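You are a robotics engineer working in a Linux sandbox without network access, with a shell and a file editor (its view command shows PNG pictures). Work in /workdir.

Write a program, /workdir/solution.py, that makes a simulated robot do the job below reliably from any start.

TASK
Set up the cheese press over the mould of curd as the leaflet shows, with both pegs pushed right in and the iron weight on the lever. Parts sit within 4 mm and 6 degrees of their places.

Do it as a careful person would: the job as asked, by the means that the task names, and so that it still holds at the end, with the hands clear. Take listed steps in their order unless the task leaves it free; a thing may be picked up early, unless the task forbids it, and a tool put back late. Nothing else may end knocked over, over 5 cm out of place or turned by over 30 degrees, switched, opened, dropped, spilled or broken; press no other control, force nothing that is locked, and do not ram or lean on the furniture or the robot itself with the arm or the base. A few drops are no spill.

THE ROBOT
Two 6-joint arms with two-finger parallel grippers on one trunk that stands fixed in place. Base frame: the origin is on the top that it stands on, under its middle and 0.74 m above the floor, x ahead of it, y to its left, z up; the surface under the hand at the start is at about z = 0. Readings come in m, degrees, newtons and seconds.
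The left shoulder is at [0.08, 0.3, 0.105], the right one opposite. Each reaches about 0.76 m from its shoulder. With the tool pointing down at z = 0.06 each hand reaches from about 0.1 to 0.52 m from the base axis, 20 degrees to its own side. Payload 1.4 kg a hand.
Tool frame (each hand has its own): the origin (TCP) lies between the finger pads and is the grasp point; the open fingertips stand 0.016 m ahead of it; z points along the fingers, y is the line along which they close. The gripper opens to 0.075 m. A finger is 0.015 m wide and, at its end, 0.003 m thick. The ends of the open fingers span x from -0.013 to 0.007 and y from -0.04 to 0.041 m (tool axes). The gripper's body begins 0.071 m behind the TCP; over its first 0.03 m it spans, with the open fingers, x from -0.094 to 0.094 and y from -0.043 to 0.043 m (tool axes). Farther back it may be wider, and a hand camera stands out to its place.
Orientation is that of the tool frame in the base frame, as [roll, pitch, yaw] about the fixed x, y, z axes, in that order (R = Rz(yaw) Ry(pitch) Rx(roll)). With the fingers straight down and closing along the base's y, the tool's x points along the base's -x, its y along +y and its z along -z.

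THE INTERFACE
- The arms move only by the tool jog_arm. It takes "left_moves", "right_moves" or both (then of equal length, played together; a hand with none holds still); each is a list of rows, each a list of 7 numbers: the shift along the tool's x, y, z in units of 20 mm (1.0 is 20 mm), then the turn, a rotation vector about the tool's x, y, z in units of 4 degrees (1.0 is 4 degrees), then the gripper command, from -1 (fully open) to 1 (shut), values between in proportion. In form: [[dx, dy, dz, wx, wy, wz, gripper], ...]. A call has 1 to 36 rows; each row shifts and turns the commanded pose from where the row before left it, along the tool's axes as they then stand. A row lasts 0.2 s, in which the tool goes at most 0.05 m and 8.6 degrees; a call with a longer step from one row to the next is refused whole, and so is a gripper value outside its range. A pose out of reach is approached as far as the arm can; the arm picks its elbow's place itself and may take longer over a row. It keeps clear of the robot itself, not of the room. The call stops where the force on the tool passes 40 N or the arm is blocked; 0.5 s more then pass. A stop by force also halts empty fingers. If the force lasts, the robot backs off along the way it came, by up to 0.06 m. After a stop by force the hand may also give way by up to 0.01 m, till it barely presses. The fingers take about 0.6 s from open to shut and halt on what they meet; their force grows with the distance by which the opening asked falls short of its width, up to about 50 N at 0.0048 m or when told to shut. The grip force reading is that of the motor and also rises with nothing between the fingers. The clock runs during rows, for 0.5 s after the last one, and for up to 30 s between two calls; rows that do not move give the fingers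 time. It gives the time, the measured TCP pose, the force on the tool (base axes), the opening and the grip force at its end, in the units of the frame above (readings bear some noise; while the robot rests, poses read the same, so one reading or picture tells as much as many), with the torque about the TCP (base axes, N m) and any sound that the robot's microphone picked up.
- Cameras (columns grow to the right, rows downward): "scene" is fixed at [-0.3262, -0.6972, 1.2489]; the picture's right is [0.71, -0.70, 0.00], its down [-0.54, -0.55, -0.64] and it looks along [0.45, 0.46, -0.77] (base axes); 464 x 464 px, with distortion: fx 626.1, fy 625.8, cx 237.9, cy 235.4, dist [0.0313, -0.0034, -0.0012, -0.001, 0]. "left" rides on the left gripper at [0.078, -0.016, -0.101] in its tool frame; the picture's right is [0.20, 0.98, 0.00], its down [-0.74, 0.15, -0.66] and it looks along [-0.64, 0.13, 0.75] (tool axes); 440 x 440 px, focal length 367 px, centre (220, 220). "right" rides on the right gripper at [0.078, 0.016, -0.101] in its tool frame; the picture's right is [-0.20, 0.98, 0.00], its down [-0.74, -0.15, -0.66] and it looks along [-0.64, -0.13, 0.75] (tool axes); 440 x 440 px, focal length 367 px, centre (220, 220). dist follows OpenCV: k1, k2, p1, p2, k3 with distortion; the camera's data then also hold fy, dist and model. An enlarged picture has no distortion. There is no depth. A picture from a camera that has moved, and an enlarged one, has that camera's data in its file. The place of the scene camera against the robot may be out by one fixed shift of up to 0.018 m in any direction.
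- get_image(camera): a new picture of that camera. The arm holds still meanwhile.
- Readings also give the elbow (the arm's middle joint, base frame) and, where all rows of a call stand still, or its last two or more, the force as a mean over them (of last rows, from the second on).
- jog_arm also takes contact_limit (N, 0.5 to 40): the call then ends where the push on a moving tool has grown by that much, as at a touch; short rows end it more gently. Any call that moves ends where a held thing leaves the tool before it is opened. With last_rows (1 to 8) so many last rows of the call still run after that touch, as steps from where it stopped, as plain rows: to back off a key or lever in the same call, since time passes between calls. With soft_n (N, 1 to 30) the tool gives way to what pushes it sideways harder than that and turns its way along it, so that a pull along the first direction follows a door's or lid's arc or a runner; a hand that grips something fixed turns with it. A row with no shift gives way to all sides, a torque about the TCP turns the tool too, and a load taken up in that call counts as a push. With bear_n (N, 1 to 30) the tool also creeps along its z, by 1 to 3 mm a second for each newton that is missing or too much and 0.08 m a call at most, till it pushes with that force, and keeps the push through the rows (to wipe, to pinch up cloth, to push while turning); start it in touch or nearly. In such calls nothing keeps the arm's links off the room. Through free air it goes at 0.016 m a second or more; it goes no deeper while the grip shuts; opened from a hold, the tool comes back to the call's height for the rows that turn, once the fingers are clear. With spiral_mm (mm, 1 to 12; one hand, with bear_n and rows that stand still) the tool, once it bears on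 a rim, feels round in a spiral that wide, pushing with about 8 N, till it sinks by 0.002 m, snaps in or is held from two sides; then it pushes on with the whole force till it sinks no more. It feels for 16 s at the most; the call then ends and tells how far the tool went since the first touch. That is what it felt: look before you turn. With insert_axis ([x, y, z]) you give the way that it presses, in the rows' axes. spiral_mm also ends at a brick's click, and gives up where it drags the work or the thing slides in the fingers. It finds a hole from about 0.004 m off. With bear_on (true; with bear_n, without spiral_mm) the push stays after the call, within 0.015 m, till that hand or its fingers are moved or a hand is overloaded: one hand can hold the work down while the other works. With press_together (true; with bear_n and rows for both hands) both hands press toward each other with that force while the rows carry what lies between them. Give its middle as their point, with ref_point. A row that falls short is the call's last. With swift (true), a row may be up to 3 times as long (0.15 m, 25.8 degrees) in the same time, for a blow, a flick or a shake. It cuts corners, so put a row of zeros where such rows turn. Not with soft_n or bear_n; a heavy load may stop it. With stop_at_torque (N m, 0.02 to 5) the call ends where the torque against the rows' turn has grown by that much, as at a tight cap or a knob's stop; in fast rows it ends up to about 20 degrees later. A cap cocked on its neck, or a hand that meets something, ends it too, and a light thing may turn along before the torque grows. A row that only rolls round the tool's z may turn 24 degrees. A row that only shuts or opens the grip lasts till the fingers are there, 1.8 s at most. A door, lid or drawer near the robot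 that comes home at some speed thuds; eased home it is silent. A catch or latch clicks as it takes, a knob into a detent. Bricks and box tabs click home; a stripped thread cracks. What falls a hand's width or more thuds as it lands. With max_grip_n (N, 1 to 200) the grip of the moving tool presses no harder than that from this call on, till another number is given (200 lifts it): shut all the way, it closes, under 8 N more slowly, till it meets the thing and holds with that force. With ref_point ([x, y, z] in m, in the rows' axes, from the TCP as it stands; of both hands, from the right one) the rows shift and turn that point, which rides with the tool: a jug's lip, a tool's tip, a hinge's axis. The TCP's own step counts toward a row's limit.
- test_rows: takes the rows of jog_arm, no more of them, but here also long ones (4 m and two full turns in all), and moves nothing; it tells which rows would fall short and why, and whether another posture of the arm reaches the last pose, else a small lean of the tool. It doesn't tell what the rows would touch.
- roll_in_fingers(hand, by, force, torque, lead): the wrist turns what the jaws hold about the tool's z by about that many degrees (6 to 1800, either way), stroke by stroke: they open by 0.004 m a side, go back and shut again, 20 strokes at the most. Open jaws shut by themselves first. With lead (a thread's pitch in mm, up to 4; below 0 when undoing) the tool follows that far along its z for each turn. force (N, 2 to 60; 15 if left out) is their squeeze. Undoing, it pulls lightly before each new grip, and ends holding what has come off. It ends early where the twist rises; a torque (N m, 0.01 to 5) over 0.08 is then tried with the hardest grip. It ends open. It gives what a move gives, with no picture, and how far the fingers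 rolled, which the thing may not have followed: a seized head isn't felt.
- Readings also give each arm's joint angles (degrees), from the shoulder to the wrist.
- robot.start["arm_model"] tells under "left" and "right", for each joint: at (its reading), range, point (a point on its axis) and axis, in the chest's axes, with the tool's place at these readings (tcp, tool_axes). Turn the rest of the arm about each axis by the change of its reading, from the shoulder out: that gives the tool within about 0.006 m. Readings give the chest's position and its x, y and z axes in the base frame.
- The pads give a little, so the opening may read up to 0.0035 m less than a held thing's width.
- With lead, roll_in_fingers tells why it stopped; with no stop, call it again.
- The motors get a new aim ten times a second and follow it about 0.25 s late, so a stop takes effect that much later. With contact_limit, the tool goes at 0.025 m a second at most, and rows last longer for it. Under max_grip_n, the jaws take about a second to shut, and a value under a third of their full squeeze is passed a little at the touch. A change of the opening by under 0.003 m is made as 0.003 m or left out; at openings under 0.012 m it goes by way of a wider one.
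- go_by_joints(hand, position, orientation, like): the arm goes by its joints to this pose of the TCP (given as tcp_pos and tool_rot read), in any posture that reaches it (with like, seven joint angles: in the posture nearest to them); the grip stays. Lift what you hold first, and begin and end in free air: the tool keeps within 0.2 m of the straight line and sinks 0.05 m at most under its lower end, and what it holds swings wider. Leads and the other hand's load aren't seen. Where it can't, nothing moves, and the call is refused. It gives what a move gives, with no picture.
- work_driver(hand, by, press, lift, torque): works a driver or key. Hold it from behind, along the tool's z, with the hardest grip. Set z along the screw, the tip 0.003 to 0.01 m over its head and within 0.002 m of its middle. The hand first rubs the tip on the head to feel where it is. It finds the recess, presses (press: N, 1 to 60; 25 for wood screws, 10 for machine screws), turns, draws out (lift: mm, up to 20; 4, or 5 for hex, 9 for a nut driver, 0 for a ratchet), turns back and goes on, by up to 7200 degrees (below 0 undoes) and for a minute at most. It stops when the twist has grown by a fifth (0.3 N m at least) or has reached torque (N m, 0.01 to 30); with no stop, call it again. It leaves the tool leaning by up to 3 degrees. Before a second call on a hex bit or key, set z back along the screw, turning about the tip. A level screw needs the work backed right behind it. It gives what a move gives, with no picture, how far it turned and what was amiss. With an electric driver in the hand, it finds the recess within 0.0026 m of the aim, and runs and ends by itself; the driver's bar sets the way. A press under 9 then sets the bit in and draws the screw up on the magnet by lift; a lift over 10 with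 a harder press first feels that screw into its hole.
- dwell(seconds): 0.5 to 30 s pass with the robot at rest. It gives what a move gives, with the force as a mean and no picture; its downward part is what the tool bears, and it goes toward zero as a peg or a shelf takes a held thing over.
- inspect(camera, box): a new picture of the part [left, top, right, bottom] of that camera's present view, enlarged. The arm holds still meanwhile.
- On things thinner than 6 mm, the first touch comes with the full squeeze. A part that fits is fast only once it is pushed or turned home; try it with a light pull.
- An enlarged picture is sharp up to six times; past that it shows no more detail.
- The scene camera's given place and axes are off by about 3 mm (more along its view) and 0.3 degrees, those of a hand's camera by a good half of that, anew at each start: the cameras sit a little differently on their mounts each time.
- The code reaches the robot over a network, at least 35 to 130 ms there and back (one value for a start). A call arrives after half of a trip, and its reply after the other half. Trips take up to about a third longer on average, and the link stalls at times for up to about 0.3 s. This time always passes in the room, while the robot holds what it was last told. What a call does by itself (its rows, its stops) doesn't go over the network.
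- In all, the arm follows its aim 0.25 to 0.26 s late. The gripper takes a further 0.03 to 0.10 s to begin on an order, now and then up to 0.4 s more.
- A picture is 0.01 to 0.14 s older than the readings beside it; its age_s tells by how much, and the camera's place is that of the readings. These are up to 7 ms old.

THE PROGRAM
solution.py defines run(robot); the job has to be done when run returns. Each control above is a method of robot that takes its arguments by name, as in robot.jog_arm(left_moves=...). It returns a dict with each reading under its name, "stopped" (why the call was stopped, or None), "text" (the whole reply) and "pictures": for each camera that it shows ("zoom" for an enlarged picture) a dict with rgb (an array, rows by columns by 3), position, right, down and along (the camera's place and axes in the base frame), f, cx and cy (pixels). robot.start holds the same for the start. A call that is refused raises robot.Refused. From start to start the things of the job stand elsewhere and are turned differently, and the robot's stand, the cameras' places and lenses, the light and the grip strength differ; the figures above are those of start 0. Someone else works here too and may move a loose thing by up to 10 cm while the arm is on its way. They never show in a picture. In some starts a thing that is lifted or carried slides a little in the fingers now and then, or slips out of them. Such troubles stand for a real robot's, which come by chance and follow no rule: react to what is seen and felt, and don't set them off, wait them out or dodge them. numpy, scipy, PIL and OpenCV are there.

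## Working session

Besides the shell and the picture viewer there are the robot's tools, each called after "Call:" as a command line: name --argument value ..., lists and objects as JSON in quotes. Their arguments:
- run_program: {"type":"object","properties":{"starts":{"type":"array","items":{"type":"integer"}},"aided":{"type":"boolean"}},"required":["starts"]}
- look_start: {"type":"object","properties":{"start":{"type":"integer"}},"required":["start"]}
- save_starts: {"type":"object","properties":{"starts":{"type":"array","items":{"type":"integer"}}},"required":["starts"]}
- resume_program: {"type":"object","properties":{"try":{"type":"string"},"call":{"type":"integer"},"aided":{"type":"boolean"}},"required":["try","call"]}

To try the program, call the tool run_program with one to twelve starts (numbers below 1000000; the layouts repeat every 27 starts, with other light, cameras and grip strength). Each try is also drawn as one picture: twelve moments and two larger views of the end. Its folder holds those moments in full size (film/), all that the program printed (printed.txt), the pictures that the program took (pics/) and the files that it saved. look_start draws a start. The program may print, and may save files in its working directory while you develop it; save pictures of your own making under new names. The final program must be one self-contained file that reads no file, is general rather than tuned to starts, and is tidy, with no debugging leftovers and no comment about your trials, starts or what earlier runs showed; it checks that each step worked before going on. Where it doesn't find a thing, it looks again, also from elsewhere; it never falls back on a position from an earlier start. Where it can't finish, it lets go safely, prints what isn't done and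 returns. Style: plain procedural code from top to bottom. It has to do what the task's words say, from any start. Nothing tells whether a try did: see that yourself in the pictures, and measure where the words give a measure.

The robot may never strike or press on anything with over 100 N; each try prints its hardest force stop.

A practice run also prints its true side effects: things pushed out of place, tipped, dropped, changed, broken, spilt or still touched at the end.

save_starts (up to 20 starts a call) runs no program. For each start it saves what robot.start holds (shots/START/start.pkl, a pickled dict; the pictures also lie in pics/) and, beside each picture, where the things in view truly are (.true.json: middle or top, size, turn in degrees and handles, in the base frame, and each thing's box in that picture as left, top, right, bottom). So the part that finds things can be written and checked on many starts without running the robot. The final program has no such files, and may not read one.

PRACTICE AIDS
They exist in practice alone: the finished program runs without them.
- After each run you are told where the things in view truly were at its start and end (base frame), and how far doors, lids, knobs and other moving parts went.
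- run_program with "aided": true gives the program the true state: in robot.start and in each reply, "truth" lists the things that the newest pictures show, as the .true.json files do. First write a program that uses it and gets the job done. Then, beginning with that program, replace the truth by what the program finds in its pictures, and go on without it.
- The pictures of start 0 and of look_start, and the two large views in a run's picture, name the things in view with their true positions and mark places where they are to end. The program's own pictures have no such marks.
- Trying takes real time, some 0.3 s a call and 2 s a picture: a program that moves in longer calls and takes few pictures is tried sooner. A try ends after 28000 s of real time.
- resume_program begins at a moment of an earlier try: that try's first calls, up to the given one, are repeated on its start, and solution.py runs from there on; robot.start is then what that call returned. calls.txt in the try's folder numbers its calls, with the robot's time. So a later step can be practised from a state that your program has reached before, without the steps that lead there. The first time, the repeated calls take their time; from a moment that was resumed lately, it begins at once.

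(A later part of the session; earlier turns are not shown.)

```bash
cd /workdir; cat src/p1_geometry.py src/p2_shapes.py
```

```text
import itertools

import cv2
import numpy as np
from scipy import ndimage
from scipy.spatial.transform import Rotation

MM = 0.001
DEG = np.pi / 180
UP = np.array([0.0, 0.0, 1.0])
HANDS = ("left", "right")
OTHER = {"left": "right", "right": "left"}


# ---------------------------------------------------------------- poses

def pose(turn=np.eye(3), place=(0, 0, 0)):
    T = np.eye(4)
    T[:3, :3], T[:3, 3] = turn, place
    return T


def shift(x=0.0, y=0.0, z=0.0):
    return pose(place=(x, y, z))


def spin(axis, angle):
    """Turns about axis 0, 1 or 2, for one angle or an array of them."""
    i, j = (axis + 1) % 3, (axis + 2) % 3
    T = np.zeros(np.shape(angle) + (4, 4))
    T[..., axis, axis] = T[..., 3, 3] = 1
    T[..., i, i] = T[..., j, j] = np.cos(angle)
    T[..., j, i] = np.sin(angle)
    T[..., i, j] = -T[..., j, i]
    return T


def inverse(T):
    back = np.array(T)
    back[..., :3, :3] = np.swapaxes(T[..., :3, :3], -1, -2)
    back[..., :3, 3:] = -back[..., :3, :3] @ T[..., :3, 3:]
    return back


def moved(T, by):
    """The pose or poses T, shifted along the room's axes."""
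    return T + np.insert(by, 3, 0, -1)[..., None] * [0, 0, 0, 1]


def apply(T, points):
    return np.asarray(points) @ T[:3, :3].T + T[:3, 3]


def unit(v):
    v = np.asarray(v, float)
    return v / np.maximum(np.linalg.norm(v, axis=-1, keepdims=True), 1e-12)


def axes(z, y, place=(0, 0, 0)):
    """The frame with this z axis and its y axis nearest to the given one."""
    z = unit(z)
    y = unit(y - z * np.dot(y, z))
    return pose(np.stack([np.cross(y, z), y, z], 1), place)


def from_twist(t):
    return pose(Rotation.from_rotvec(t[3:]).as_matrix(), t[:3])


def to_twist(T):
    return np.r_[T[:3, 3], Rotation.from_matrix(T[:3, :3]).as_rotvec()]


def adjoint(T):
    A = np.kron(np.eye(2), T[:3, :3])
    A[:3, 3:] = np.cross(T[:3, 3], T[:3, :3].T).T
    return A


def gap(A, B):
    """The distance and the angle between two poses."""
    t = to_twist(inverse(A) @ B)
    return np.linalg.norm(t[:3]), np.linalg.norm(t[3:])


def between(A, B, share):
    return A @ from_twist(share * to_twist(inverse(A) @ B))


# ---------------------------------------------------------------- the arms

SIDE = {"left": 1.0, "right": -1.0}
UPPER_ARM, FOREARM, WRIST = 0.264, 0.25225, 0.074
CRANK = 13.76 * DEG
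TOOL = np.array([0.044, 0.0, 0.1663])
LOW = np.array([-148, -88, 24, -88, 2, -118]) * DEG
HIGH = np.array([173, 118, 175, 88, 178, 118]) * DEG
OPEN = 0.075
STIFFNESS = np.array([80, 80, 80, 10, 10, 10])
FRICTION = np.array([0.17, 0.28, 0.4, 0.3, 0.4, 0.33]) * DEG


def shoulder(hand):
    return np.array([0.06, 0.3 * SIDE[hand], 0.105])


def links(hand, q):
    """The frames of the six links and of the tool, for one posture or many."""
    s = SIDE[hand]
    q = np.moveaxis(np.asarray(q), -1, 0)
    steps = (shift(*shoulder(hand)) @ spin(2, -s * q[0]),
             shift(x=0.02) @ spin(1, q[1]),
             shift(z=UPPER_ARM) @ spin(1, q[2]),
             shift(-FOREARM * np.sin(CRANK), 0, FOREARM * np.cos(CRANK)) @ spin(1, q[3]),
             shift(z=WRIST) @ spin(0, -s * (q[4] - np.pi / 2)),
             spin(2, -s * q[5]),
             shift(*TOOL))
    return list(itertools.accumulate(steps, np.matmul))


def tool_pose(hand, q):
    return links(hand, q)[-1]


def joints_for(hand, T):
    """Joint angles for one tool pose or many; NaN where it is out of reach."""
    s = SIDE[hand]
    x, y, z = np.moveaxis(T[..., :3, 3] - T[..., :3, :3] @ TOOL - shoulder(hand), -1, 0)
    bearing = np.arctan2(y, x)
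    L = spin(2, -bearing) @ T
    pitch = (np.arctan2(L[..., 0, 2], L[..., 2, 2]) + 1.0) % (2 * np.pi) - 1.0
    L = spin(1, -pitch) @ L
    swing = np.arctan2(-L[..., 1, 2], L[..., 2, 2])
    L = spin(0, -swing) @ L
    roll = np.arctan2(L[..., 1, 0], L[..., 0, 0])
    out = np.hypot(x, y) - 0.02 - WRIST * np.sin(pitch)
    up = z - WRIST * np.cos(pitch)
    c = (out ** 2 + up ** 2 - UPPER_ARM ** 2 - FOREARM ** 2) / (2 * UPPER_ARM * FOREARM)
    bend = np.arccos(np.where((abs(c) <= 1) & (np.hypot(x, y) > 0.05), c, np.nan))
    lean = np.arctan2(out, up) - np.arctan2(FOREARM * np.sin(bend), UPPER_ARM + FOREARM * c)
    elbow = bend + CRANK
    return np.stack([-s * bearing, lean, elbow, pitch - lean - elbow,
                     np.pi / 2 - s * swing, -s * roll], -1)


def joint_lines(hand, frames):
    """The directions of the six joints' axes and a point on each."""
    s = SIDE[hand]
    ways = [sign * F[..., :3, axis] for F, axis, sign in
            zip(frames, (2, 1, 1, 1, 0, 2), (-s, 1, 1, 1, -s, -s))]
    return np.stack(ways, -2), np.stack([F[..., :3, 3] for F in frames[:6]], -2)


def torques(hand, frames, point, force):
    """The joint torques of a force (room axes) at a point (tool axes)."""
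    ways, pivots = joint_lines(hand, frames)
    at = frames[-1][..., :3, :] @ np.r_[point, 1]
    return (np.cross(at[..., None, :] - pivots, force) * ways).sum(-1)


def joint_room(q):
    """How far the joints are from their nearest end."""
    return np.nan_to_num(np.minimum(q - LOW, HIGH - q).min(-1), nan=-1.0)


# ---------------------------------------------------------------- convex solids

def loft(rings, stuff=None, cuts=(), at=np.eye(4), smooth=False):
    """A convex solid through a stack of outlines, less the solids in cuts."""
    V = apply(at, np.array(rings, float) * MM)
    nxt = np.roll(V, -1, 1)
    sides = unit(np.cross(nxt[1:] - V[:-1], V[1:] - nxt[:-1]))
    caps = unit(np.cross(V[[0, -1]], nxt[[0, -1]]).sum(1)) * [[-1], [1]]
    normals = np.vstack([sides.reshape(-1, 3), caps])
    anchors = np.vstack([V[:-1].reshape(-1, 3), V[[0, -1], 0]])
    faces = np.concatenate([np.broadcast_to(caps[0], V[:1].shape), sides,
                            np.broadcast_to(caps[1], V[:1].shape)])
    around = np.stack([V, nxt, faces[:-1], faces[1:]], 2).reshape(-1, 4, 3)
    along = np.stack([V[:-1], V[1:], np.roll(sides, 1, 1), sides], 2).reshape(-1, 4, 3)
    own = np.reshape(rings, (-1, 3)) * MM
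    low, high = own.min(0), own.max(0)
    frame = at @ shift(*(low + high) / 2)
    return {"normals": normals, "offsets": (normals * anchors).sum(1), "stuff": stuff,
            "edges": np.vstack([around, along]), "cuts": cuts, "corners": V.reshape(-1, 3),
            "frame": frame, "middle": frame[:3, 3], "half": (high - low) / 2, "round": smooth}


def block(x, y, levels, *rest, **more):
    """A stack of rectangles (z, length, width) about (x, y); all in mm."""
    signs = ((-1, -1), (1, -1), (1, 1), (-1, 1))
    return loft([[(x + i * a / 2, y + j * b / 2, z) for i, j in signs] for z, a, b in levels],
                *rest, **more)


def box(x, y, z0, z1, length, width, *rest, **more):
    return block(x, y, [(z0, length, width), (z1, length, width)], *rest, **more)


def lathe(x, y, levels, *rest, **more):
    """A stack of circles (z, diameter) about (x, y); all in mm."""
    count = 40 if levels[0][1] > 40 else 16
    turn = np.arange(count) * 2 * np.pi / count
    scale = 1 / (1 + np.cos(np.pi / count))
    return loft([[(x + d * scale * np.cos(a), y + d * scale * np.sin(a), z) for a in turn]
                 for z, d in levels], *rest, smooth=True, **more)


def bore(x, z, length, diameter):
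    """A round hole along y."""
    return lathe(0, 0, [(-length / 2, diameter), (length / 2, diameter)],
                 at=shift(x * MM, 0, z * MM) @ spin(0, -np.pi / 2))


def crossing(solid, origin, rays):
    """Where rays from one origin enter and leave a convex solid."""
    slope = rays @ solid["normals"].T
    slope[abs(slope) < 1e-12] = 1e-12
    t = (solid["offsets"] - solid["normals"] @ origin) / slope
    return np.where(slope < 0, t, -np.inf).max(1), np.where(slope > 0, t, np.inf).min(1)


def first_hit(solid, origin, rays):
    enter, leave = crossing(solid, origin, rays)
    for cut in solid["cuts"]:
        a, b = crossing(cut, origin, rays)
        enter = np.where((a < enter + 1e-5) & (b > enter), b, enter)
    return np.where((enter < leave - 1e-5) & (leave > 0), np.maximum(enter, 0), np.inf)
# ---------------------------------------------------------------- the things, in mm

def post_solids(stuff, slot, drilled):
    low = [bore(0, 14.2, 23.8, 8.8)] if drilled else []
    high = [bore(0, 216.1, 29.7, 8.8)] if drilled else []
    tines = [block(0, y, [(slot, 23.7, 8.4), (234.2, 23.7, 8.4), (238, 19, 3.6)], stuff, high)
             for y in (-10.65, 10.65)]
    return [block(0, 0, [(0, 15.9, 19.9), (3, 19.8, 23.8), (29.3, 19.8, 23.8)], stuff, low),
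            box(0, 0, 29.3, 148.2, 29.4, 35.5, stuff),
            box(0, 0, 148.2, slot, 23.7, 29.7, stuff)] + tines


def peg_solids(stuff, length):
    return [lathe(0, 0, [(-23.5, 14.8), (-20.8, 17.9), (-1.7, 17.9), (0, 14.9)], stuff),
            lathe(0, 0, [(0, 7.9), (length - 7, 7.9), (length, 2.9)], "brass")]


def cup_solids(stuff, levels, floor, inside):
    return [lathe(0, 0, levels, stuff, [lathe(0, 0, [(floor, inside), (levels[-1][0], inside)])])]


def pairs(a, b):
    return list(itertools.product((-a, a), (-b, b)))


SHAPES = {
    "base": [box(0, 0, 16, 46, 340, 112, "wood",
                 [box(x, 0, 16, 46, 20, 24) for x in (-130, 20)] + [bore(-130, 31, 112, 8.8)])]
    + [box(x, 0, 0, 16, 24, 132, "wood") for x in (-158, 158)]
    + [lathe(x - 55, y, [(46, 7.8), (50, 7.8), (53, 4)], "brass") for x, y in pairs(40.4, 40.4)],
    "dish": cup_solids("steel", [(0, 100), (2, 104), (18, 104)], 4, 96.7),
    "mould": cup_solids("white", [(0, 83), (72.1, 83)], 47.2, 77.3),
    "follower": [lathe(0, 0, [(0, 68.6), (2.9, 73), (13.9, 73)], "pale"),
                 lathe(0, 0, [(13.9, 29.5), (36.5, 29.5), (38, 26.5)], "pale")],
    "drilled post": post_solids("dark", 205, True),
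    "plain post": post_solids("wood", 199, False),
    "long peg": peg_solids("red", 80.5),
    "rail": [box(0, 0, 0, 15.6, 204, 48, "wood",
                 [box(x, 0, 0, 15.6, 25, 31) for x in (-75, 75)] + [box(0, 0, 0, 15.6, 19, 19)])],
    "ram": [block(0, 0, [(0, 14, 14), (3, 18.1, 18.1), (83, 18.1, 18.1), (86, 14, 14)], "pale")],
    "lever": [box(0, 0, 11.3, 33, 313.2, 11.9, "wood", [bore(-131.6, 22.3, 11.9, 8.8)]),
              box(-150.6, 0, -1, 11.3, 12, 11.9, "wood"),
              lathe(138.8, 0, [(33, 36), (36.1, 36)], "brass"),
              lathe(138.8, 0, [(36.1, 7.8), (58.7, 7.8), (62.2, 3.4)], "brass")],
    "short peg": peg_solids("blue", 38.5),
    "weight": cup_solids("iron", [(0, 50), (33, 50)], 0, 13),
    "rack": [box(0, 0, 0, 34.3, 190, 50, "pale",
                 [box(70, 0, 4, 34.3, 20, 20)] + [box(x, 0, 4, 34.3, 22, 26) for x in (0, -70)])],
    "peg block": [box(0, 0, 0, 44.3, 99.6, 89.6, "pale")],
    "cradle": [box(0, 0, 0, 3, 240, 36, "pale")]
    + [box(x, y, 3, 26.2, 20, 11, "pale") for x, y in pairs(110, 12.6)],
    "leaflet": [block(0, 0, [(0, 420, 193), (265, 420, 2)], "paper")],
}


def cup_outline(floor, height, diameter):
    wall = [box(diameter / 2 - 2, 0, 0, height, 4, diameter / 5, at=spin(2, a))
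            for a in np.arange(16) * np.pi / 8]
    return [lathe(0, 0, [(0, diameter), (floor, diameter)])] + wall


BASE_OUTLINE = ([box(-81.5, 0, 16, 46, 177, 112), box(101.5, 0, 16, 46, 137, 112)]
                + [box(20, y, 16, 46, 26, 42) for y in (-35, 35)] + SHAPES["base"][1:])
OUTLINES = dict(SHAPES, base=BASE_OUTLINE, dish=cup_outline(4, 18, 104),
                mould=cup_outline(48, 72, 83),
                leaflet=[box(0, 0, 53 * k, 53 * k + 53, 420, 193 - 38 * k) for k in range(5)])
CORNERS = {name: np.vstack([s["corners"] for s in solids]) for name, solids in SHAPES.items()}
MIDDLE = {name: (c.min(0) + c.max(0)) / 2 for name, c in CORNERS.items()}
ROUND = ("dish", "mould", "follower", "weight", "long peg", "short peg")
UPRIGHT = ("dish", "mould", "follower", "weight", "base")
```

```bash
cd /workdir; cat src/p7_grasps.py
```

```text
# ---------------------------------------------------------------- choosing grasps

NEWTONS = {"base": 8.5, "dish": 1.0, "mould": 2.5, "follower": 0.5, "drilled post": 1.2,
           "plain post": 1.2, "long peg": 0.1, "rail": 0.8, "ram": 0.2, "lever": 0.7,
           "short peg": 0.1, "weight": 4.5}
BACKS = np.array([(np.sin(a), 0, -np.cos(a)) for a in np.array([0, 35, -35, 70, -70]) * DEG]) * 0.07


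def symmetries(name):
    count = 24 if name in ROUND else {"ram": 4, "lever": 1, "base": 1}.get(name, 2)
    turns = spin(2, np.arange(count) * 2 * np.pi / count)
    if name in ("rail", "ram"):
        return np.vstack([turns, turns @ shift(z=2 * MIDDLE[name][2]) @ spin(0, np.pi)])
    return turns


def resting_pose(name):
    """How a thing lies when it is set down on the table."""
    if "peg" in name:
        tilt = (93.7 if name == "long peg" else 90) * DEG
        return shift(z=0.0089) @ spin(1, tilt) @ shift(z=0.003)
    if "post" in name or name == "ram":
        return shift(z=CORNERS[name][:, 0].max()) @ spin(1, np.pi / 2)
    return spin(1, 2.3 * DEG) @ shift(z=-0.0055) if name == "lever" else np.eye(4)


def pinch_places(name):
    """Rows of (point, closing axis, width, how far ahead of the TCP, merit), in mm."""
    if name in ("dish", "mould"):
        return [((0, 50.2, 12), 1, 4, 9, 1)] if name == "dish" else [((0, 40.1, 62), 1, 4, 7, 1)]
    if name == "base":
        return [((20, y, 39), 1, 44, 16, 1) for y in (-34, 34)]
    if name == "follower":
        return [((0, 0, 27), 1, 29.4, 7, 1)]
    if name == "weight":
        return [((0, 0, 17), 1, 50, 3, 1), ((0, 0, 22), 1, 50, 3, 0.9)]
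    if name == "ram":
        return [((0, 0, 70), 1, 18, 3, 1), ((0, 0, 43), 1, 18, 7, 0.8)]
    if "peg" in name:
        shaft = [((0, 0, z), 1, 8, 8, 0.4) for z in ((25, 55) if name == "long peg" else (22,))]
        return [((0, 0, z), 1, 17.8, ahead, merit)
                for z, ahead, merit in ((-13, 5, 1), (-13, 10.5, 0.95), (-18, 8, 0.7))] + shaft
    if "post" in name:
        body = [(z, (29.3, 35.5), merit) for z, merit in ((60, 0.7), (95, 1), (130, 1))]
        neck = [(z, (23.7, 29.8), merit) for z, merit in ((172, 0.9), (195, 0.8))]
        return [((0, 0, z), axis, widths[axis], 4, merit)
                for z, widths, merit in body + neck for axis in (0, 1)]
    if name == "rail":
        return ([((x, 0, 8), 1, 48, 11, merit) for x, merit in ((0, 1), (25, 0.9), (50, 0.7), (88, 0.4))]
                + [((x, y, 7.9), 2, 15.7, 0, merit) for x, y, merit in ((36, 0, 0.9), (36, 12, 0.8))])
    return [((x, 0, 22.2), axis, (0, 12, 21.7)[axis], 6, 1 - abs(x - 15) / 200)
            for x in (-95, -60, -25, 0, 25, 55, 85) for axis in (1, 2)]


def grasp_table(name):
    """The tool poses in the thing's frame that pinch it and touch it nowhere else."""
    rows = []
    for point, axis, width, ahead, merit in pinch_places(name):
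        closing, across = np.eye(3)[axis], np.eye(3)[(axis + 1) % 3]
        for angle, sign in itertools.product(np.arange(36) * 10 * DEG, (1, -1)):
            if sign < 0 and name not in ("base", "dish", "mould", "lever", "rail"):
                continue
            G = axes(spin(axis, angle)[:3, :3] @ across, sign * closing, np.array(point) * MM)
            if name == "base" and G[2, 2] > -0.98:
                continue
            rows.append((G @ shift(min(3, 8.5 - ahead / 2) * MM, 0, -ahead * MM), width * MM, merit))
    G, width, merit = (np.array(column) for column in zip(*rows))
    opening = np.minimum(width + (0.036 if "post" in name else 0.024), OPEN)
    boxes = obstacles([(name, np.eye(4))])

    def clearance(T, gaps):
        return room_to_things(placed(T, np.array([closing_balls("left", g, g) for g in gaps])), boxes, NIMBLE)

    good = clearance(G, opening) > 0.006
    if name not in ("dish", "mould"):
        good &= clearance(G, width + 0.008) > 0
    backs = np.array([np.min([clearance(G @ shift(*share * back), opening)
                              for share in (0.08, 0.2, 0.4, 0.6, 0.8, 1)], 0) > 0.006 for back in BACKS]).T
    good &= backs.any(1)
    table = {hand: np.array([closing_balls(hand, *gaps) for gaps in zip(opening[good], width[good])])
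             for hand in HANDS}
    return dict(table, G=G[good], width=width[good], opening=opening[good], merit=merit[good],
                backs=backs[good])


GRASPS = {name: grasp_table(name) for name in NEWTONS}


def reach_score(w, hand, tools):
    """1 where the joints are well within their range, 0 or less where they are not."""
    q = reading_for(w, hand, tools, 1)
    stretch = np.nan_to_num(q[..., 2] - LOW[2] - 8 * DEG) / 2
    score = np.minimum((np.minimum(joint_room(q), stretch) - DEG) / (10 * DEG), 1)
    for posture in w["shunned"][hand]:
        score = np.where(abs(q - posture).max(-1) < 0.25, np.minimum(score, 0.3) / 4, score)
    return score


def all_told(*scores):
    """One score for several that all have to be good."""
    scores = np.array(np.broadcast_arrays(*scores))
    worth = 1 / (1 + (1 / np.clip(scores, 1e-6, 1) - 1).sum(0))
    return np.where(scores.min(0) > 0, worth, 0)


def rate(w, hand, name, stations, rows, ends=1):
    """Scores grasps that pass through the stations, and finds the way back that is free
    at the first station or two."""
    table = GRASPS[name]
    space = dict(space_for(w, hand, name, alone=True), nimble=NIMBLE)

    def lowest(score, stations):
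        for T in stations:
            live = np.flatnonzero(score > 0)
            score[live] = np.minimum(score[live], reach_score(w, hand, T[live]))
        for T in stations:
            live = np.flatnonzero(score > 0)
            if len(live):
                free = room(dict(space, balls=table[hand][rows[live]]), reading_for(w, hand, T[live], 1))
                score[live] = np.minimum(score[live], (free - 0.002) / 0.016)
        return score

    score = lowest(np.ones(len(rows)), stations)
    ways = np.full((len(BACKS), len(rows)), -1.0)
    for k, back in enumerate(BACKS):
        wanted = (score > 0) & table["backs"][rows, k] & (ways.max(0) < 0.85 * score)
        away = [T @ shift(*share * back) for T in stations[:ends] for share in (0.5, 1)]
        ways[k] = lowest(np.where(wanted, score, -1), away) * (1 - 0.06 * k)
    return ways.max(0), ways.argmax(0)


def swept(w, hand, name, rows, stations):
    """For each grasp, the balls of the arm and the hand at all of the stations."""
    return np.concatenate([np.concatenate([arm_balls(links(hand, reading_for(w, hand, T, 1))),
                                           placed(T, GRASPS[name][hand][rows])], -2)
                           for T in stations], -2)


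def with_backs(tools, back):
    return [moved(tools, share * np.einsum("nij,nj->ni", tools[:, :3, :3], BACKS[back]))
            for share in (0, 0.5, 1)]


def ratings(w, hand, name, poses, held=None, ends=1, company=None):
    """For each grasp, or the one held, that takes a thing through these poses: the best score,
    its symmetry and its way back. It has to leave room for one of the postures in company."""
    S = symmetries(name)
    G, rows = (held["G"], held["row"]) if held else (GRASPS[name]["G"], np.arange(len(GRASPS[name]["G"])))
    stations, all_rows = [(T @ S[:, None] @ G).reshape(-1, 4, 4) for T in poses], np.tile(rows, len(S))
    score, back = rate(w, hand, name, stations, all_rows, ends)
    live = np.flatnonzero(score > 0)
    if company is not None and len(live):
        balls = swept(w, hand, name, all_rows[live], [stations[0][live], stations[-1][live]])
        fits = [np.minimum(other["value"], room_between(balls, other["balls"]) / 0.025 - 0.4)
                for other in company]
        score[live] = np.minimum(score[live], np.max(fits + [np.zeros(len(live))], 0))
    comfort = -abs(np.nan_to_num(joints_for(hand, stations[0]), nan=9) - PARK)[:, 4:].sum(1)
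    best = np.where(score > 0, score + 0.05 * comfort, -9).reshape(len(S), -1).argmax(0)
    chosen = best * len(rows) + np.arange(len(rows))
    return {"score": score[chosen], "turn": S[best], "back": back[chosen], "G": G, "row": rows}


def chosen_grasp(hand, rating, k):
    return {"hand": hand, "G": rating["turn"][k] @ rating["G"][k], "row": rating["row"][k],
            "back": rating["back"][k]}


def sliding_grasps(w, name, start, goal, hands=HANDS, count=24):
    """Grasps that move a thing from one place to a near one without lifting it; the best first."""
    grasps = []
    for hand in hands:
        rating = ratings(w, hand, name, [start, goal, between(start, goal, 0.5)], None, 2)
        order, values = shortlist(w, name, rating, count)
        grasps += [dict(chosen_grasp(hand, rating, k), value=value) for k, value in zip(order, values)]
    return sorted(grasps, key=lambda grasp: -grasp["value"])


def strain(name, T, G):
    """The twist of a thing's weight about the line of the pads, as a share of what they bear."""
    tools = T @ G
    lever = (T[..., :3, :] @ np.r_[MIDDLE[name], 1]) - tools[..., :3, 3]
    return NEWTONS[name] * abs((np.cross(lever, UP) * tools[..., :3, 1]).sum(-1)) / 0.15


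def stations_for(w, name, in_air, count=1500):
    """Free poses for a thing: in the air between the arms, or on the table."""
    rng = w["rng"]
    if in_air:
        T = np.tile(np.eye(4), (count, 1, 1))
        T[:, :3, :3] = Rotation.random(len(T), random_state=rng).as_matrix()
        T = moved(T @ shift(*-MIDDLE[name]), rng.uniform((0.22, -0.25, 0.14), (0.58, 0.25, 0.42), (len(T), 3)))
    else:
        rest = resting_pose(name)
        T = spin(2, rng.uniform(0, 2 * np.pi, count)) @ moved(rest, -apply(rest, MIDDLE[name]) * [1, 1, 0])
        T = moved(T, rng.uniform((0.1, -0.55, 0), (0.6, 0.55, 0), (len(T), 3)))
    boxes, robot = obstacles(things(w, name)), np.vstack([TRUNK_BALLS, *map(stand_balls, HANDS)])
    free = []
    for some in np.array_split(T, count // 200):
        balls = placed(some, part_balls(name))
        floor = (balls[..., 2] - balls[..., 3]).min(1) if in_air else np.ones(len(some))
        free += [np.minimum.reduce([room_to_things(balls, boxes), room_between(balls, robot) + 0.01, floor])]
    return T[np.concatenate(free) > (0.05 if in_air else 0.018)]


def shortlist(w, name, rating, count):
    value = rating["score"] * GRASPS[name]["merit"][rating["row"]]
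    order = np.argsort(-value * w["rng"].uniform(0.4, 1, len(value)))[:count]
    return order[value[order] > 0], value[order][value[order] > 0]


def best_station(w, name, giver, first, taker, last, in_air):
    """The best pose and pair of grasps for passing a thing on, or None."""
    table, rng, S = GRASPS[name], w["rng"], symmetries(name)
    stations = stations_for(w, name, in_air)
    choices = []
    for hand, rating, turns, count in ((giver, first, S if name in ROUND else S[:1], 40), (taker, last, S, 110)):
        order, value = shortlist(w, name, rating, 40)
        if not len(order) or not len(stations):
            return None
        i, j = np.divmod(rng.permutation(len(order) * len(turns)), len(turns))
        G, rows = turns[j] @ rating["G"][order[i]], rating["row"][order[i]]
        balls = placed(stations[0] @ G, table[hand][rows])
        keep = np.flatnonzero(in_air | (((balls[..., 2] - balls[..., 3]) * NIMBLE).min(1) > 0.005))[:count]
        if not len(keep):
            return None
        value = all_told(reach_score(w, hand, stations[:, None] @ G[keep]), value[i[keep]])
        value *= np.clip(1.2 - strain(name, stations[:, None], G[keep]), 0, 1)
        choices.append((order[i[keep]], G[keep], rows[keep], value))
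    (one, G1, rows1, values1), (_, G2, rows2, values2) = choices
    total = np.minimum(values1[:, :, None], values2[:, None]) * (1 + values1[:, :, None] * values2[:, None]) / 2
    if in_air:
        apart = room_between(placed(G1, table[giver][rows1])[:, None], placed(G2, table[taker][rows2]))
        total = np.minimum(total, apart / 0.02 - 0.3)
    total = (total * rng.uniform(0.7, 1, total.shape)).reshape(len(stations), -1)
    k = np.argsort(-total.max(1))[:150]
    a, b = np.divmod(total[k].argmax(1), len(G2))
    T, heights = stations[k], (0,) if in_air else (0, 0.03)
    tools = T @ G1[a], T @ G2[b]
    (score1, back1), (score2, back2) = (
        rate(w, hand, name, [moved(tool, height * UP) for height in heights], rows)
        for hand, tool, rows in zip((giver, taker), tools, (rows1[a], rows2[b])))
    value = np.minimum(all_told(values1[k, a], values2[k, b]), all_told(score1, score2))
    if in_air:
        ways = [swept(w, hand, name, rows, with_backs(tool, back)) for hand, tool, rows, back
                in zip((giver, taker), tools, (rows1[a], rows2[b]), (back1, back2))]
        count = ways[0].shape[1] // 3
        free = np.minimum(room_between(ways[0][:, :count], ways[1]), room_between(ways[0], ways[1][:, :count]))
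        value = all_told(value, free / 0.02 - 0.3)
    n = np.nan_to_num(value, nan=-1).argmax()
    if not value[n] > 0:
        return None
    return {"value": value[n], "first": one[a[n]], "station": T[n], "G": G1[a[n]],
            "in air": in_air, "back": back1[n],
            "next": {"hand": taker, "G": G2[b[n]], "row": rows2[b[n]], "back": back2[n]}}


def holder_of(w, name):
    parent = w["frames"][name][0]
    return parent if parent in HANDS else None


def first_grasps(w, name, way_out):
    """For each hand that could carry a thing: the rating of the grasps that pick it up."""
    holder = holder_of(w, name)
    if holder:
        return {holder: {"score": np.ones(1), "G": inverse(w["frames"][name][1])[None],
                         "row": np.array([w["grasp"][holder]["row"]])}}
    return {hand: ratings(w, hand, name, way_out) for hand in HANDS if not w["held"][hand]}


def ways_to_pass(w, name, firsts, lasts):
    """Routes by way of one station."""
    routes = []
    for giver, taker, in_air in itertools.product(firsts, lasts, (False, True)):
        if not in_air or (giver != taker and name not in UPRIGHT):
            route = best_station(w, name, giver, firsts[giver], taker, lasts[taker], in_air)
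            routes += [dict(route, hand=giver)] if route else []
    return routes


def ways_to_pass_twice(w, name, firsts, lasts):
    """The first legs of routes by way of two stations."""
    G = GRASPS[name]["G"]
    every = {hand: {"score": np.ones(len(G)), "G": G, "row": np.arange(len(G))} for hand in lasts}
    routes = []
    for second in ways_to_pass(w, name, every, lasts) + ways_to_pass(w, name, every, lasts):
        middle = {"score": np.array([second["value"]]), "G": second["G"][None], "row": np.array([second["first"]])}
        routes += ways_to_pass(w, name, firsts, {second["hand"]: middle})
    return [dict(route, value=route["value"] / 2) for route in routes]


def plan_route(w, name, way_out, way_in, company):
    """How a thing gets from the poses of its way out to those of its way in: in one grasp, or by
    way of stations. None if it can't."""
    holder, firsts = holder_of(w, name), first_grasps(w, name, way_out)
    lasts = {hand: ratings(w, hand, name, way_in, company=company[hand])
             for hand in HANDS if w["held"][hand] in (None, name)}
    routes = []
    for hand, first in firsts.items():
        last = ratings(w, hand, name, way_in, first, company=company[hand]) if holder else lasts[hand]
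        value = all_told(first["score"], last["score"]) * GRASPS[name]["merit"][last["row"]]
        k = (value * w["rng"].uniform(0.97, 1, len(value))).argmax()
        routes.append({"value": value[k] * (4 if holder else 2), "hand": hand, "first": k,
                       "station": None, "G": last["turn"][k] @ last["G"][k], "back": last["back"][k]})
    if max(route["value"] for route in routes) < 0.6:
        routes += ways_to_pass(w, name, firsts, lasts)
    if max(route["value"] for route in routes) < 0.1:
        routes += ways_to_pass_twice(w, name, firsts, lasts)
    route = max(routes, key=lambda route: route["value"])
    if route["value"] <= 0:
        return None
    if not holder:
        route["pick"] = chosen_grasp(route["hand"], firsts[route["hand"]], route["first"])
    return route


def routes_to_table(w, name, way_out, count=1500, height=0.0):
    """Routes that take a thing to a free place on the table in one grasp; the best first."""
    stations, routes = moved(stations_for(w, name, False, count)[:400], height * UP), {}
    for hand, first in first_grasps(w, name, way_out).items():
        for k, worth in zip(*shortlist(w, name, first, 12)):
            pick = chosen_grasp(hand, first, k) if "turn" in first else None
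            G = pick["G"] if pick else first["G"][k]
            tools = stations @ G
            score, back = rate(w, hand, name, [tools, moved(tools, 0.04 * UP)], first["row"][[k] * len(tools)])
            value = all_told(score, worth)
            for n in np.flatnonzero(score > 0):
                if value[n] > routes.get(n, {"value": 0})["value"]:
                    routes[n] = {"value": value[n], "pick": pick, "station": stations[n], "G": G,
                                 "in air": False, "back": back[n]}
    return sorted(routes.values(), key=lambda route: -route["value"])
```

```bash
cd /workdir; cat src/p8_plans.py
```

```text
# ---------------------------------------------------------------- the leaflet's places, and plans

def peg_seat(x, y, z):
    return shift(x * MM, y * MM, z * MM) @ spin(0, -np.pi / 2)


PIVOT = shift(-0.1316, 0, 0.0223)

# In the leaflet's order: what each part sits on, its seat in that one's frame, how far it
# goes in, and the most newtons that it is pushed with.
SEATS = {"dish": ("base", shift(-0.055, 0, 0.046), 0.007, 5),
         "mould": ("base", shift(-0.055, 0, 0.05), 0.014, 5),
         "follower": ("mould", shift(z=0.048), 0.024, 5),
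         "drilled post": ("base", shift(-0.13, 0, 0.0167), 0.03, 6),
         "plain post": ("base", shift(0.02, 0, 0.0167), 0.03, 6),
         "long peg": ("base", peg_seat(-130, -56, 31), 0.0805, 5),
         "rail": ("base", shift(-0.055, 0, 0.1649), 0.09, 5),
         "ram": ("rail", shift(z=-0.0289), 0.0444, 5),
         "lever": ("drilled post", shift(z=0.2161) @ inverse(PIVOT), 0.033, 4),
         "short peg": ("drilled post", peg_seat(0, -14.9, 216.1), 0.0385, 3),
         "weight": ("lever", shift(0.1388, 0, 0.036), 0.027, 4)}
POSTS = ("drilled post", "plain post")
HALF_WAY = 0.05

# For each part: the points of it that go in first, what they meet, and how much to picture.
LEADS = {"dish": [((0, 0, 0), "base", 0.07)],
         "mould": [((0, 0, 0.01), "dish", 0.06)],
         "follower": [((0, 0, 0), "mould", 0.05)],
         "drilled post": [((0, 0, 0), "base", 0.04)],
         "plain post": [((0, 0, 0), "base", 0.04)],
         "long peg": [((0, 0, 0.075), "base", 0.04)],
         "rail": [((-0.075, 0, 0), "drilled post", 0.04), ((0.075, 0, 0), "plain post", 0.04)],
         "ram": [((0, 0, 0), "rail", 0.035)],
         "lever": [((-0.132, 0, 0.011), "drilled post", 0.04), ((0.018, 0, 0.011), "plain post", 0.04)],
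         "short peg": [((0, 0, 0.03), "drilled post", 0.035)],
         "weight": [((0, 0, 0.005), "lever", 0.045)]}


def way_in(name):
    return UP if "peg" in name else -UP


def seat_of(w, name):
    """Where a part belongs, in the room; the rail and the lever go by the posts' tops."""
    anchor, T = SEATS[name][:2]
    if name not in ("rail", "lever"):
        return where(w, anchor) @ T
    base = where(w, "base")
    a, b = (apply(inverse(base) @ where(w, post), (0, 0, 0.2161)) for post in POSTS)
    heading = spin(2, np.arctan2(b[1] - a[1], b[0] - a[0]))
    if name == "rail":
        return base @ shift(*(a + b)[:2] / 2, T[2, 3]) @ heading
    return base @ shift(*a) @ heading @ inverse(PIVOT)


def before_seat(w, name, left):
    """The pose of a part with this much of its way in still to go."""
    return seat_of(w, name) @ shift(*-way_in(name) * left)


def off_line(w, name):
    """How far a part is from its seat along its way in, and how far beside that way."""
    points = np.array([point for point, _, _ in LEADS[name]])
    miss = apply(inverse(seat_of(w, name)) @ where(w, name), points) - points
    along = miss @ way_in(name)
    return -along.mean(), np.linalg.norm(miss - np.outer(along, way_in(name)), axis=1).max()


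def is_entered(w, name):
    left, aside = off_line(w, name)
    return -0.01 < left < SEATS[name][2] and aside < 0.007


def is_home(w, name):
    """Whether a part lies in its seat. Till it is pinned, the lever hangs down at its tail."""
    off = inverse(seat_of(w, name)) @ where(w, name)
    far = np.linalg.norm(apply(off, MIDDLE[name]) - MIDDLE[name])
    loose = name == "lever" and "short peg" not in w["done"]
    return (not holder_of(w, name) and far < (0.007 if loose else 0.002 if "peg" in name else 0.0032)
            and off[2, 2] > np.cos((7 if loose else 4) * DEG))


def freeing(w, name):
    """The shift that frees a thing from where it lies."""
    T = where(w, name)
    if name in SEATS and is_entered(w, name):
        return before_seat(w, name, SEATS[name][2] + 0.012)[:3, 3] - T[:3, 3]
    if "peg" in name:
        tip = apply(inverse(where(w, "peg block")) @ T, (0, 0, SEATS[name][2]))
        if (abs(tip - MIDDLE["peg block"]) < (0.05, 0.046, 0.018)).all():
            return -T[:3, 2] * (tip[1] + 0.053)
    return UP * (0.042 if name == "ram" else 0.03)


def way_out_of(w, name, drawn=0):
    by = freeing(w, name)
    return [moved(where(w, name), a) for a in np.linspace(drawn * unit(by), by, 3)]


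def way_into(w, name, left=0):
    return [before_seat(w, name, a) for a in np.linspace(left, SEATS[name][2] + 0.012, 3)]


def levelling_grasps(w, hand, count):
    """Grasps that hold the lever level, each with the room that it takes."""
    lever = where(w, "lever")
    grasps = sliding_grasps(w, "lever", lever, seat_of(w, "lever"), [hand], count)
    for grasp in grasps:
        tools = with_backs(lever @ grasp["G"][None], [grasp["back"]])
        grasp["balls"] = swept(w, hand, "lever", [grasp["row"]], tools)[0]
    return grasps


def company_for(w, hand, name):
    """For the short peg, the other hand has to hold the lever."""
    return levelling_grasps(w, OTHER[hand], 24) if name == "short peg" else None


def plan_slide(w, name, start, goal):
    """The first grasp for sliding a peg to a goal in one go or two, and how far it slides."""
    middle = between(start, goal, 0.5)
    whole, = sliding_grasps(w, name, start, goal)[:1] or [{"value": 0}]
    if whole["value"] < 0.6:
        first, second = ((sliding_grasps(w, name, a, b) + [{"value": 0}])[0]
                         for a, b in ((start, middle), (middle, goal)))
        value = 0.7 * min(first["value"], second["value"])
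        if value > whole["value"]:
            return dict(first, value=value, share=0.5)
    return dict(whole, share=1)


def plan_step(w, name):
    """The best route of a part to its seat. The long peg may be gripped anew half way out or in."""
    company = {hand: company_for(w, hand, name) for hand in HANDS}
    outs, ins = [(0, {"value": 9})], [(0, {"value": 9})]
    if name == "long peg":
        ins.append((HALF_WAY, plan_slide(w, name, before_seat(w, name, HALF_WAY), seat_of(w, name))))
        drawn = np.linalg.norm(freeing(w, name)) - 0.039
        if not holder_of(w, name) and drawn > 0.01:
            outs.append((drawn, plan_slide(w, name, where(w, name), way_out_of(w, name, drawn)[0])))
    routes = []
    for (drawn, draw), (left, finish) in itertools.product(outs, ins):
        if min(draw["value"], finish["value"]) > 0 and all(route["value"] < 1 for route in routes):
            route = plan_route(w, name, way_out_of(w, name, drawn), way_into(w, name, left), company)
            if route:
                value = min(route["value"], 2 * draw["value"], 2 * finish["value"])
                routes.append(dict(route, value=value * 0.8 ** np.count_nonzero([drawn, left]),
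                                   drawn=drawn, draw=draw, left=left))
    return max(routes, key=lambda route: route["value"], default=None)


def hardness(score):
    return 1 / (np.maximum(score, 0) + 0.04)


def step_hardness(w, name, site, firsts):
    """About how hard a step would be with the base at this site."""
    w = dict(w, frames=dict(w["frames"], base=("room", site)))
    for earlier in list(SEATS)[:list(SEATS).index(name)]:
        w["frames"][earlier] = ("room", seat_of(w, earlier))
    costs = []
    for hand in HANDS:
        last = ratings(w, hand, name, way_into(w, name), company=company_for(w, hand, name))
        ending = hardness(last["score"] * GRASPS[name]["merit"])
        costs.append((hardness(firsts[hand]["score"]) + ending).min())
        costs.append(min(hardness(first["score"]).min() for first in firsts.values()) + ending.min()
                     + (3 if "peg" in name else 1.5))
    return min(costs)


def better_sites(w):
    """Routes for the base to sites where the arms can build the press with more ease."""
    here = {"station": where(w, "base"), "cost": 0}
    routes = routes_to_table(w, "base", way_out_of(w, "base"), 6000)
    for route in routes:
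        far, turn = gap(here["station"], route["station"])
        route["cost"] = 6 + hardness(route["value"]) + 4 * far + 0.3 * turn
    routes.sort(key=lambda route: route["cost"])
    for name, count in (("long peg", 110), ("lever", 45), ("weight", 34), ("rail", 26), ("short peg", 20),
                        ("plain post", 10), ("drilled post", 8), ("ram", 6), ("mould", 4), ("dish", 4)):
        firsts = first_grasps(w, name, way_out_of(w, name, HALF_WAY if name == "long peg" else 0))
        routes = routes[:count]
        for route in [here] + routes:
            cost = step_hardness(w, name, route["station"], firsts)
            route["cost"] += cost
            route.setdefault("costs", []).append(cost)  # DEV
        routes.sort(key=lambda route: route["cost"])
    for route in [here] + routes[:2]:  # DEV
        note(w, "SITE", route["station"][:2, 3] / MM, round(to_twist(route["station"])[5] / DEG), route["cost"], np.array(route["costs"]))  # DEV
    return [route for route in routes if route["cost"] < here["cost"]]
```

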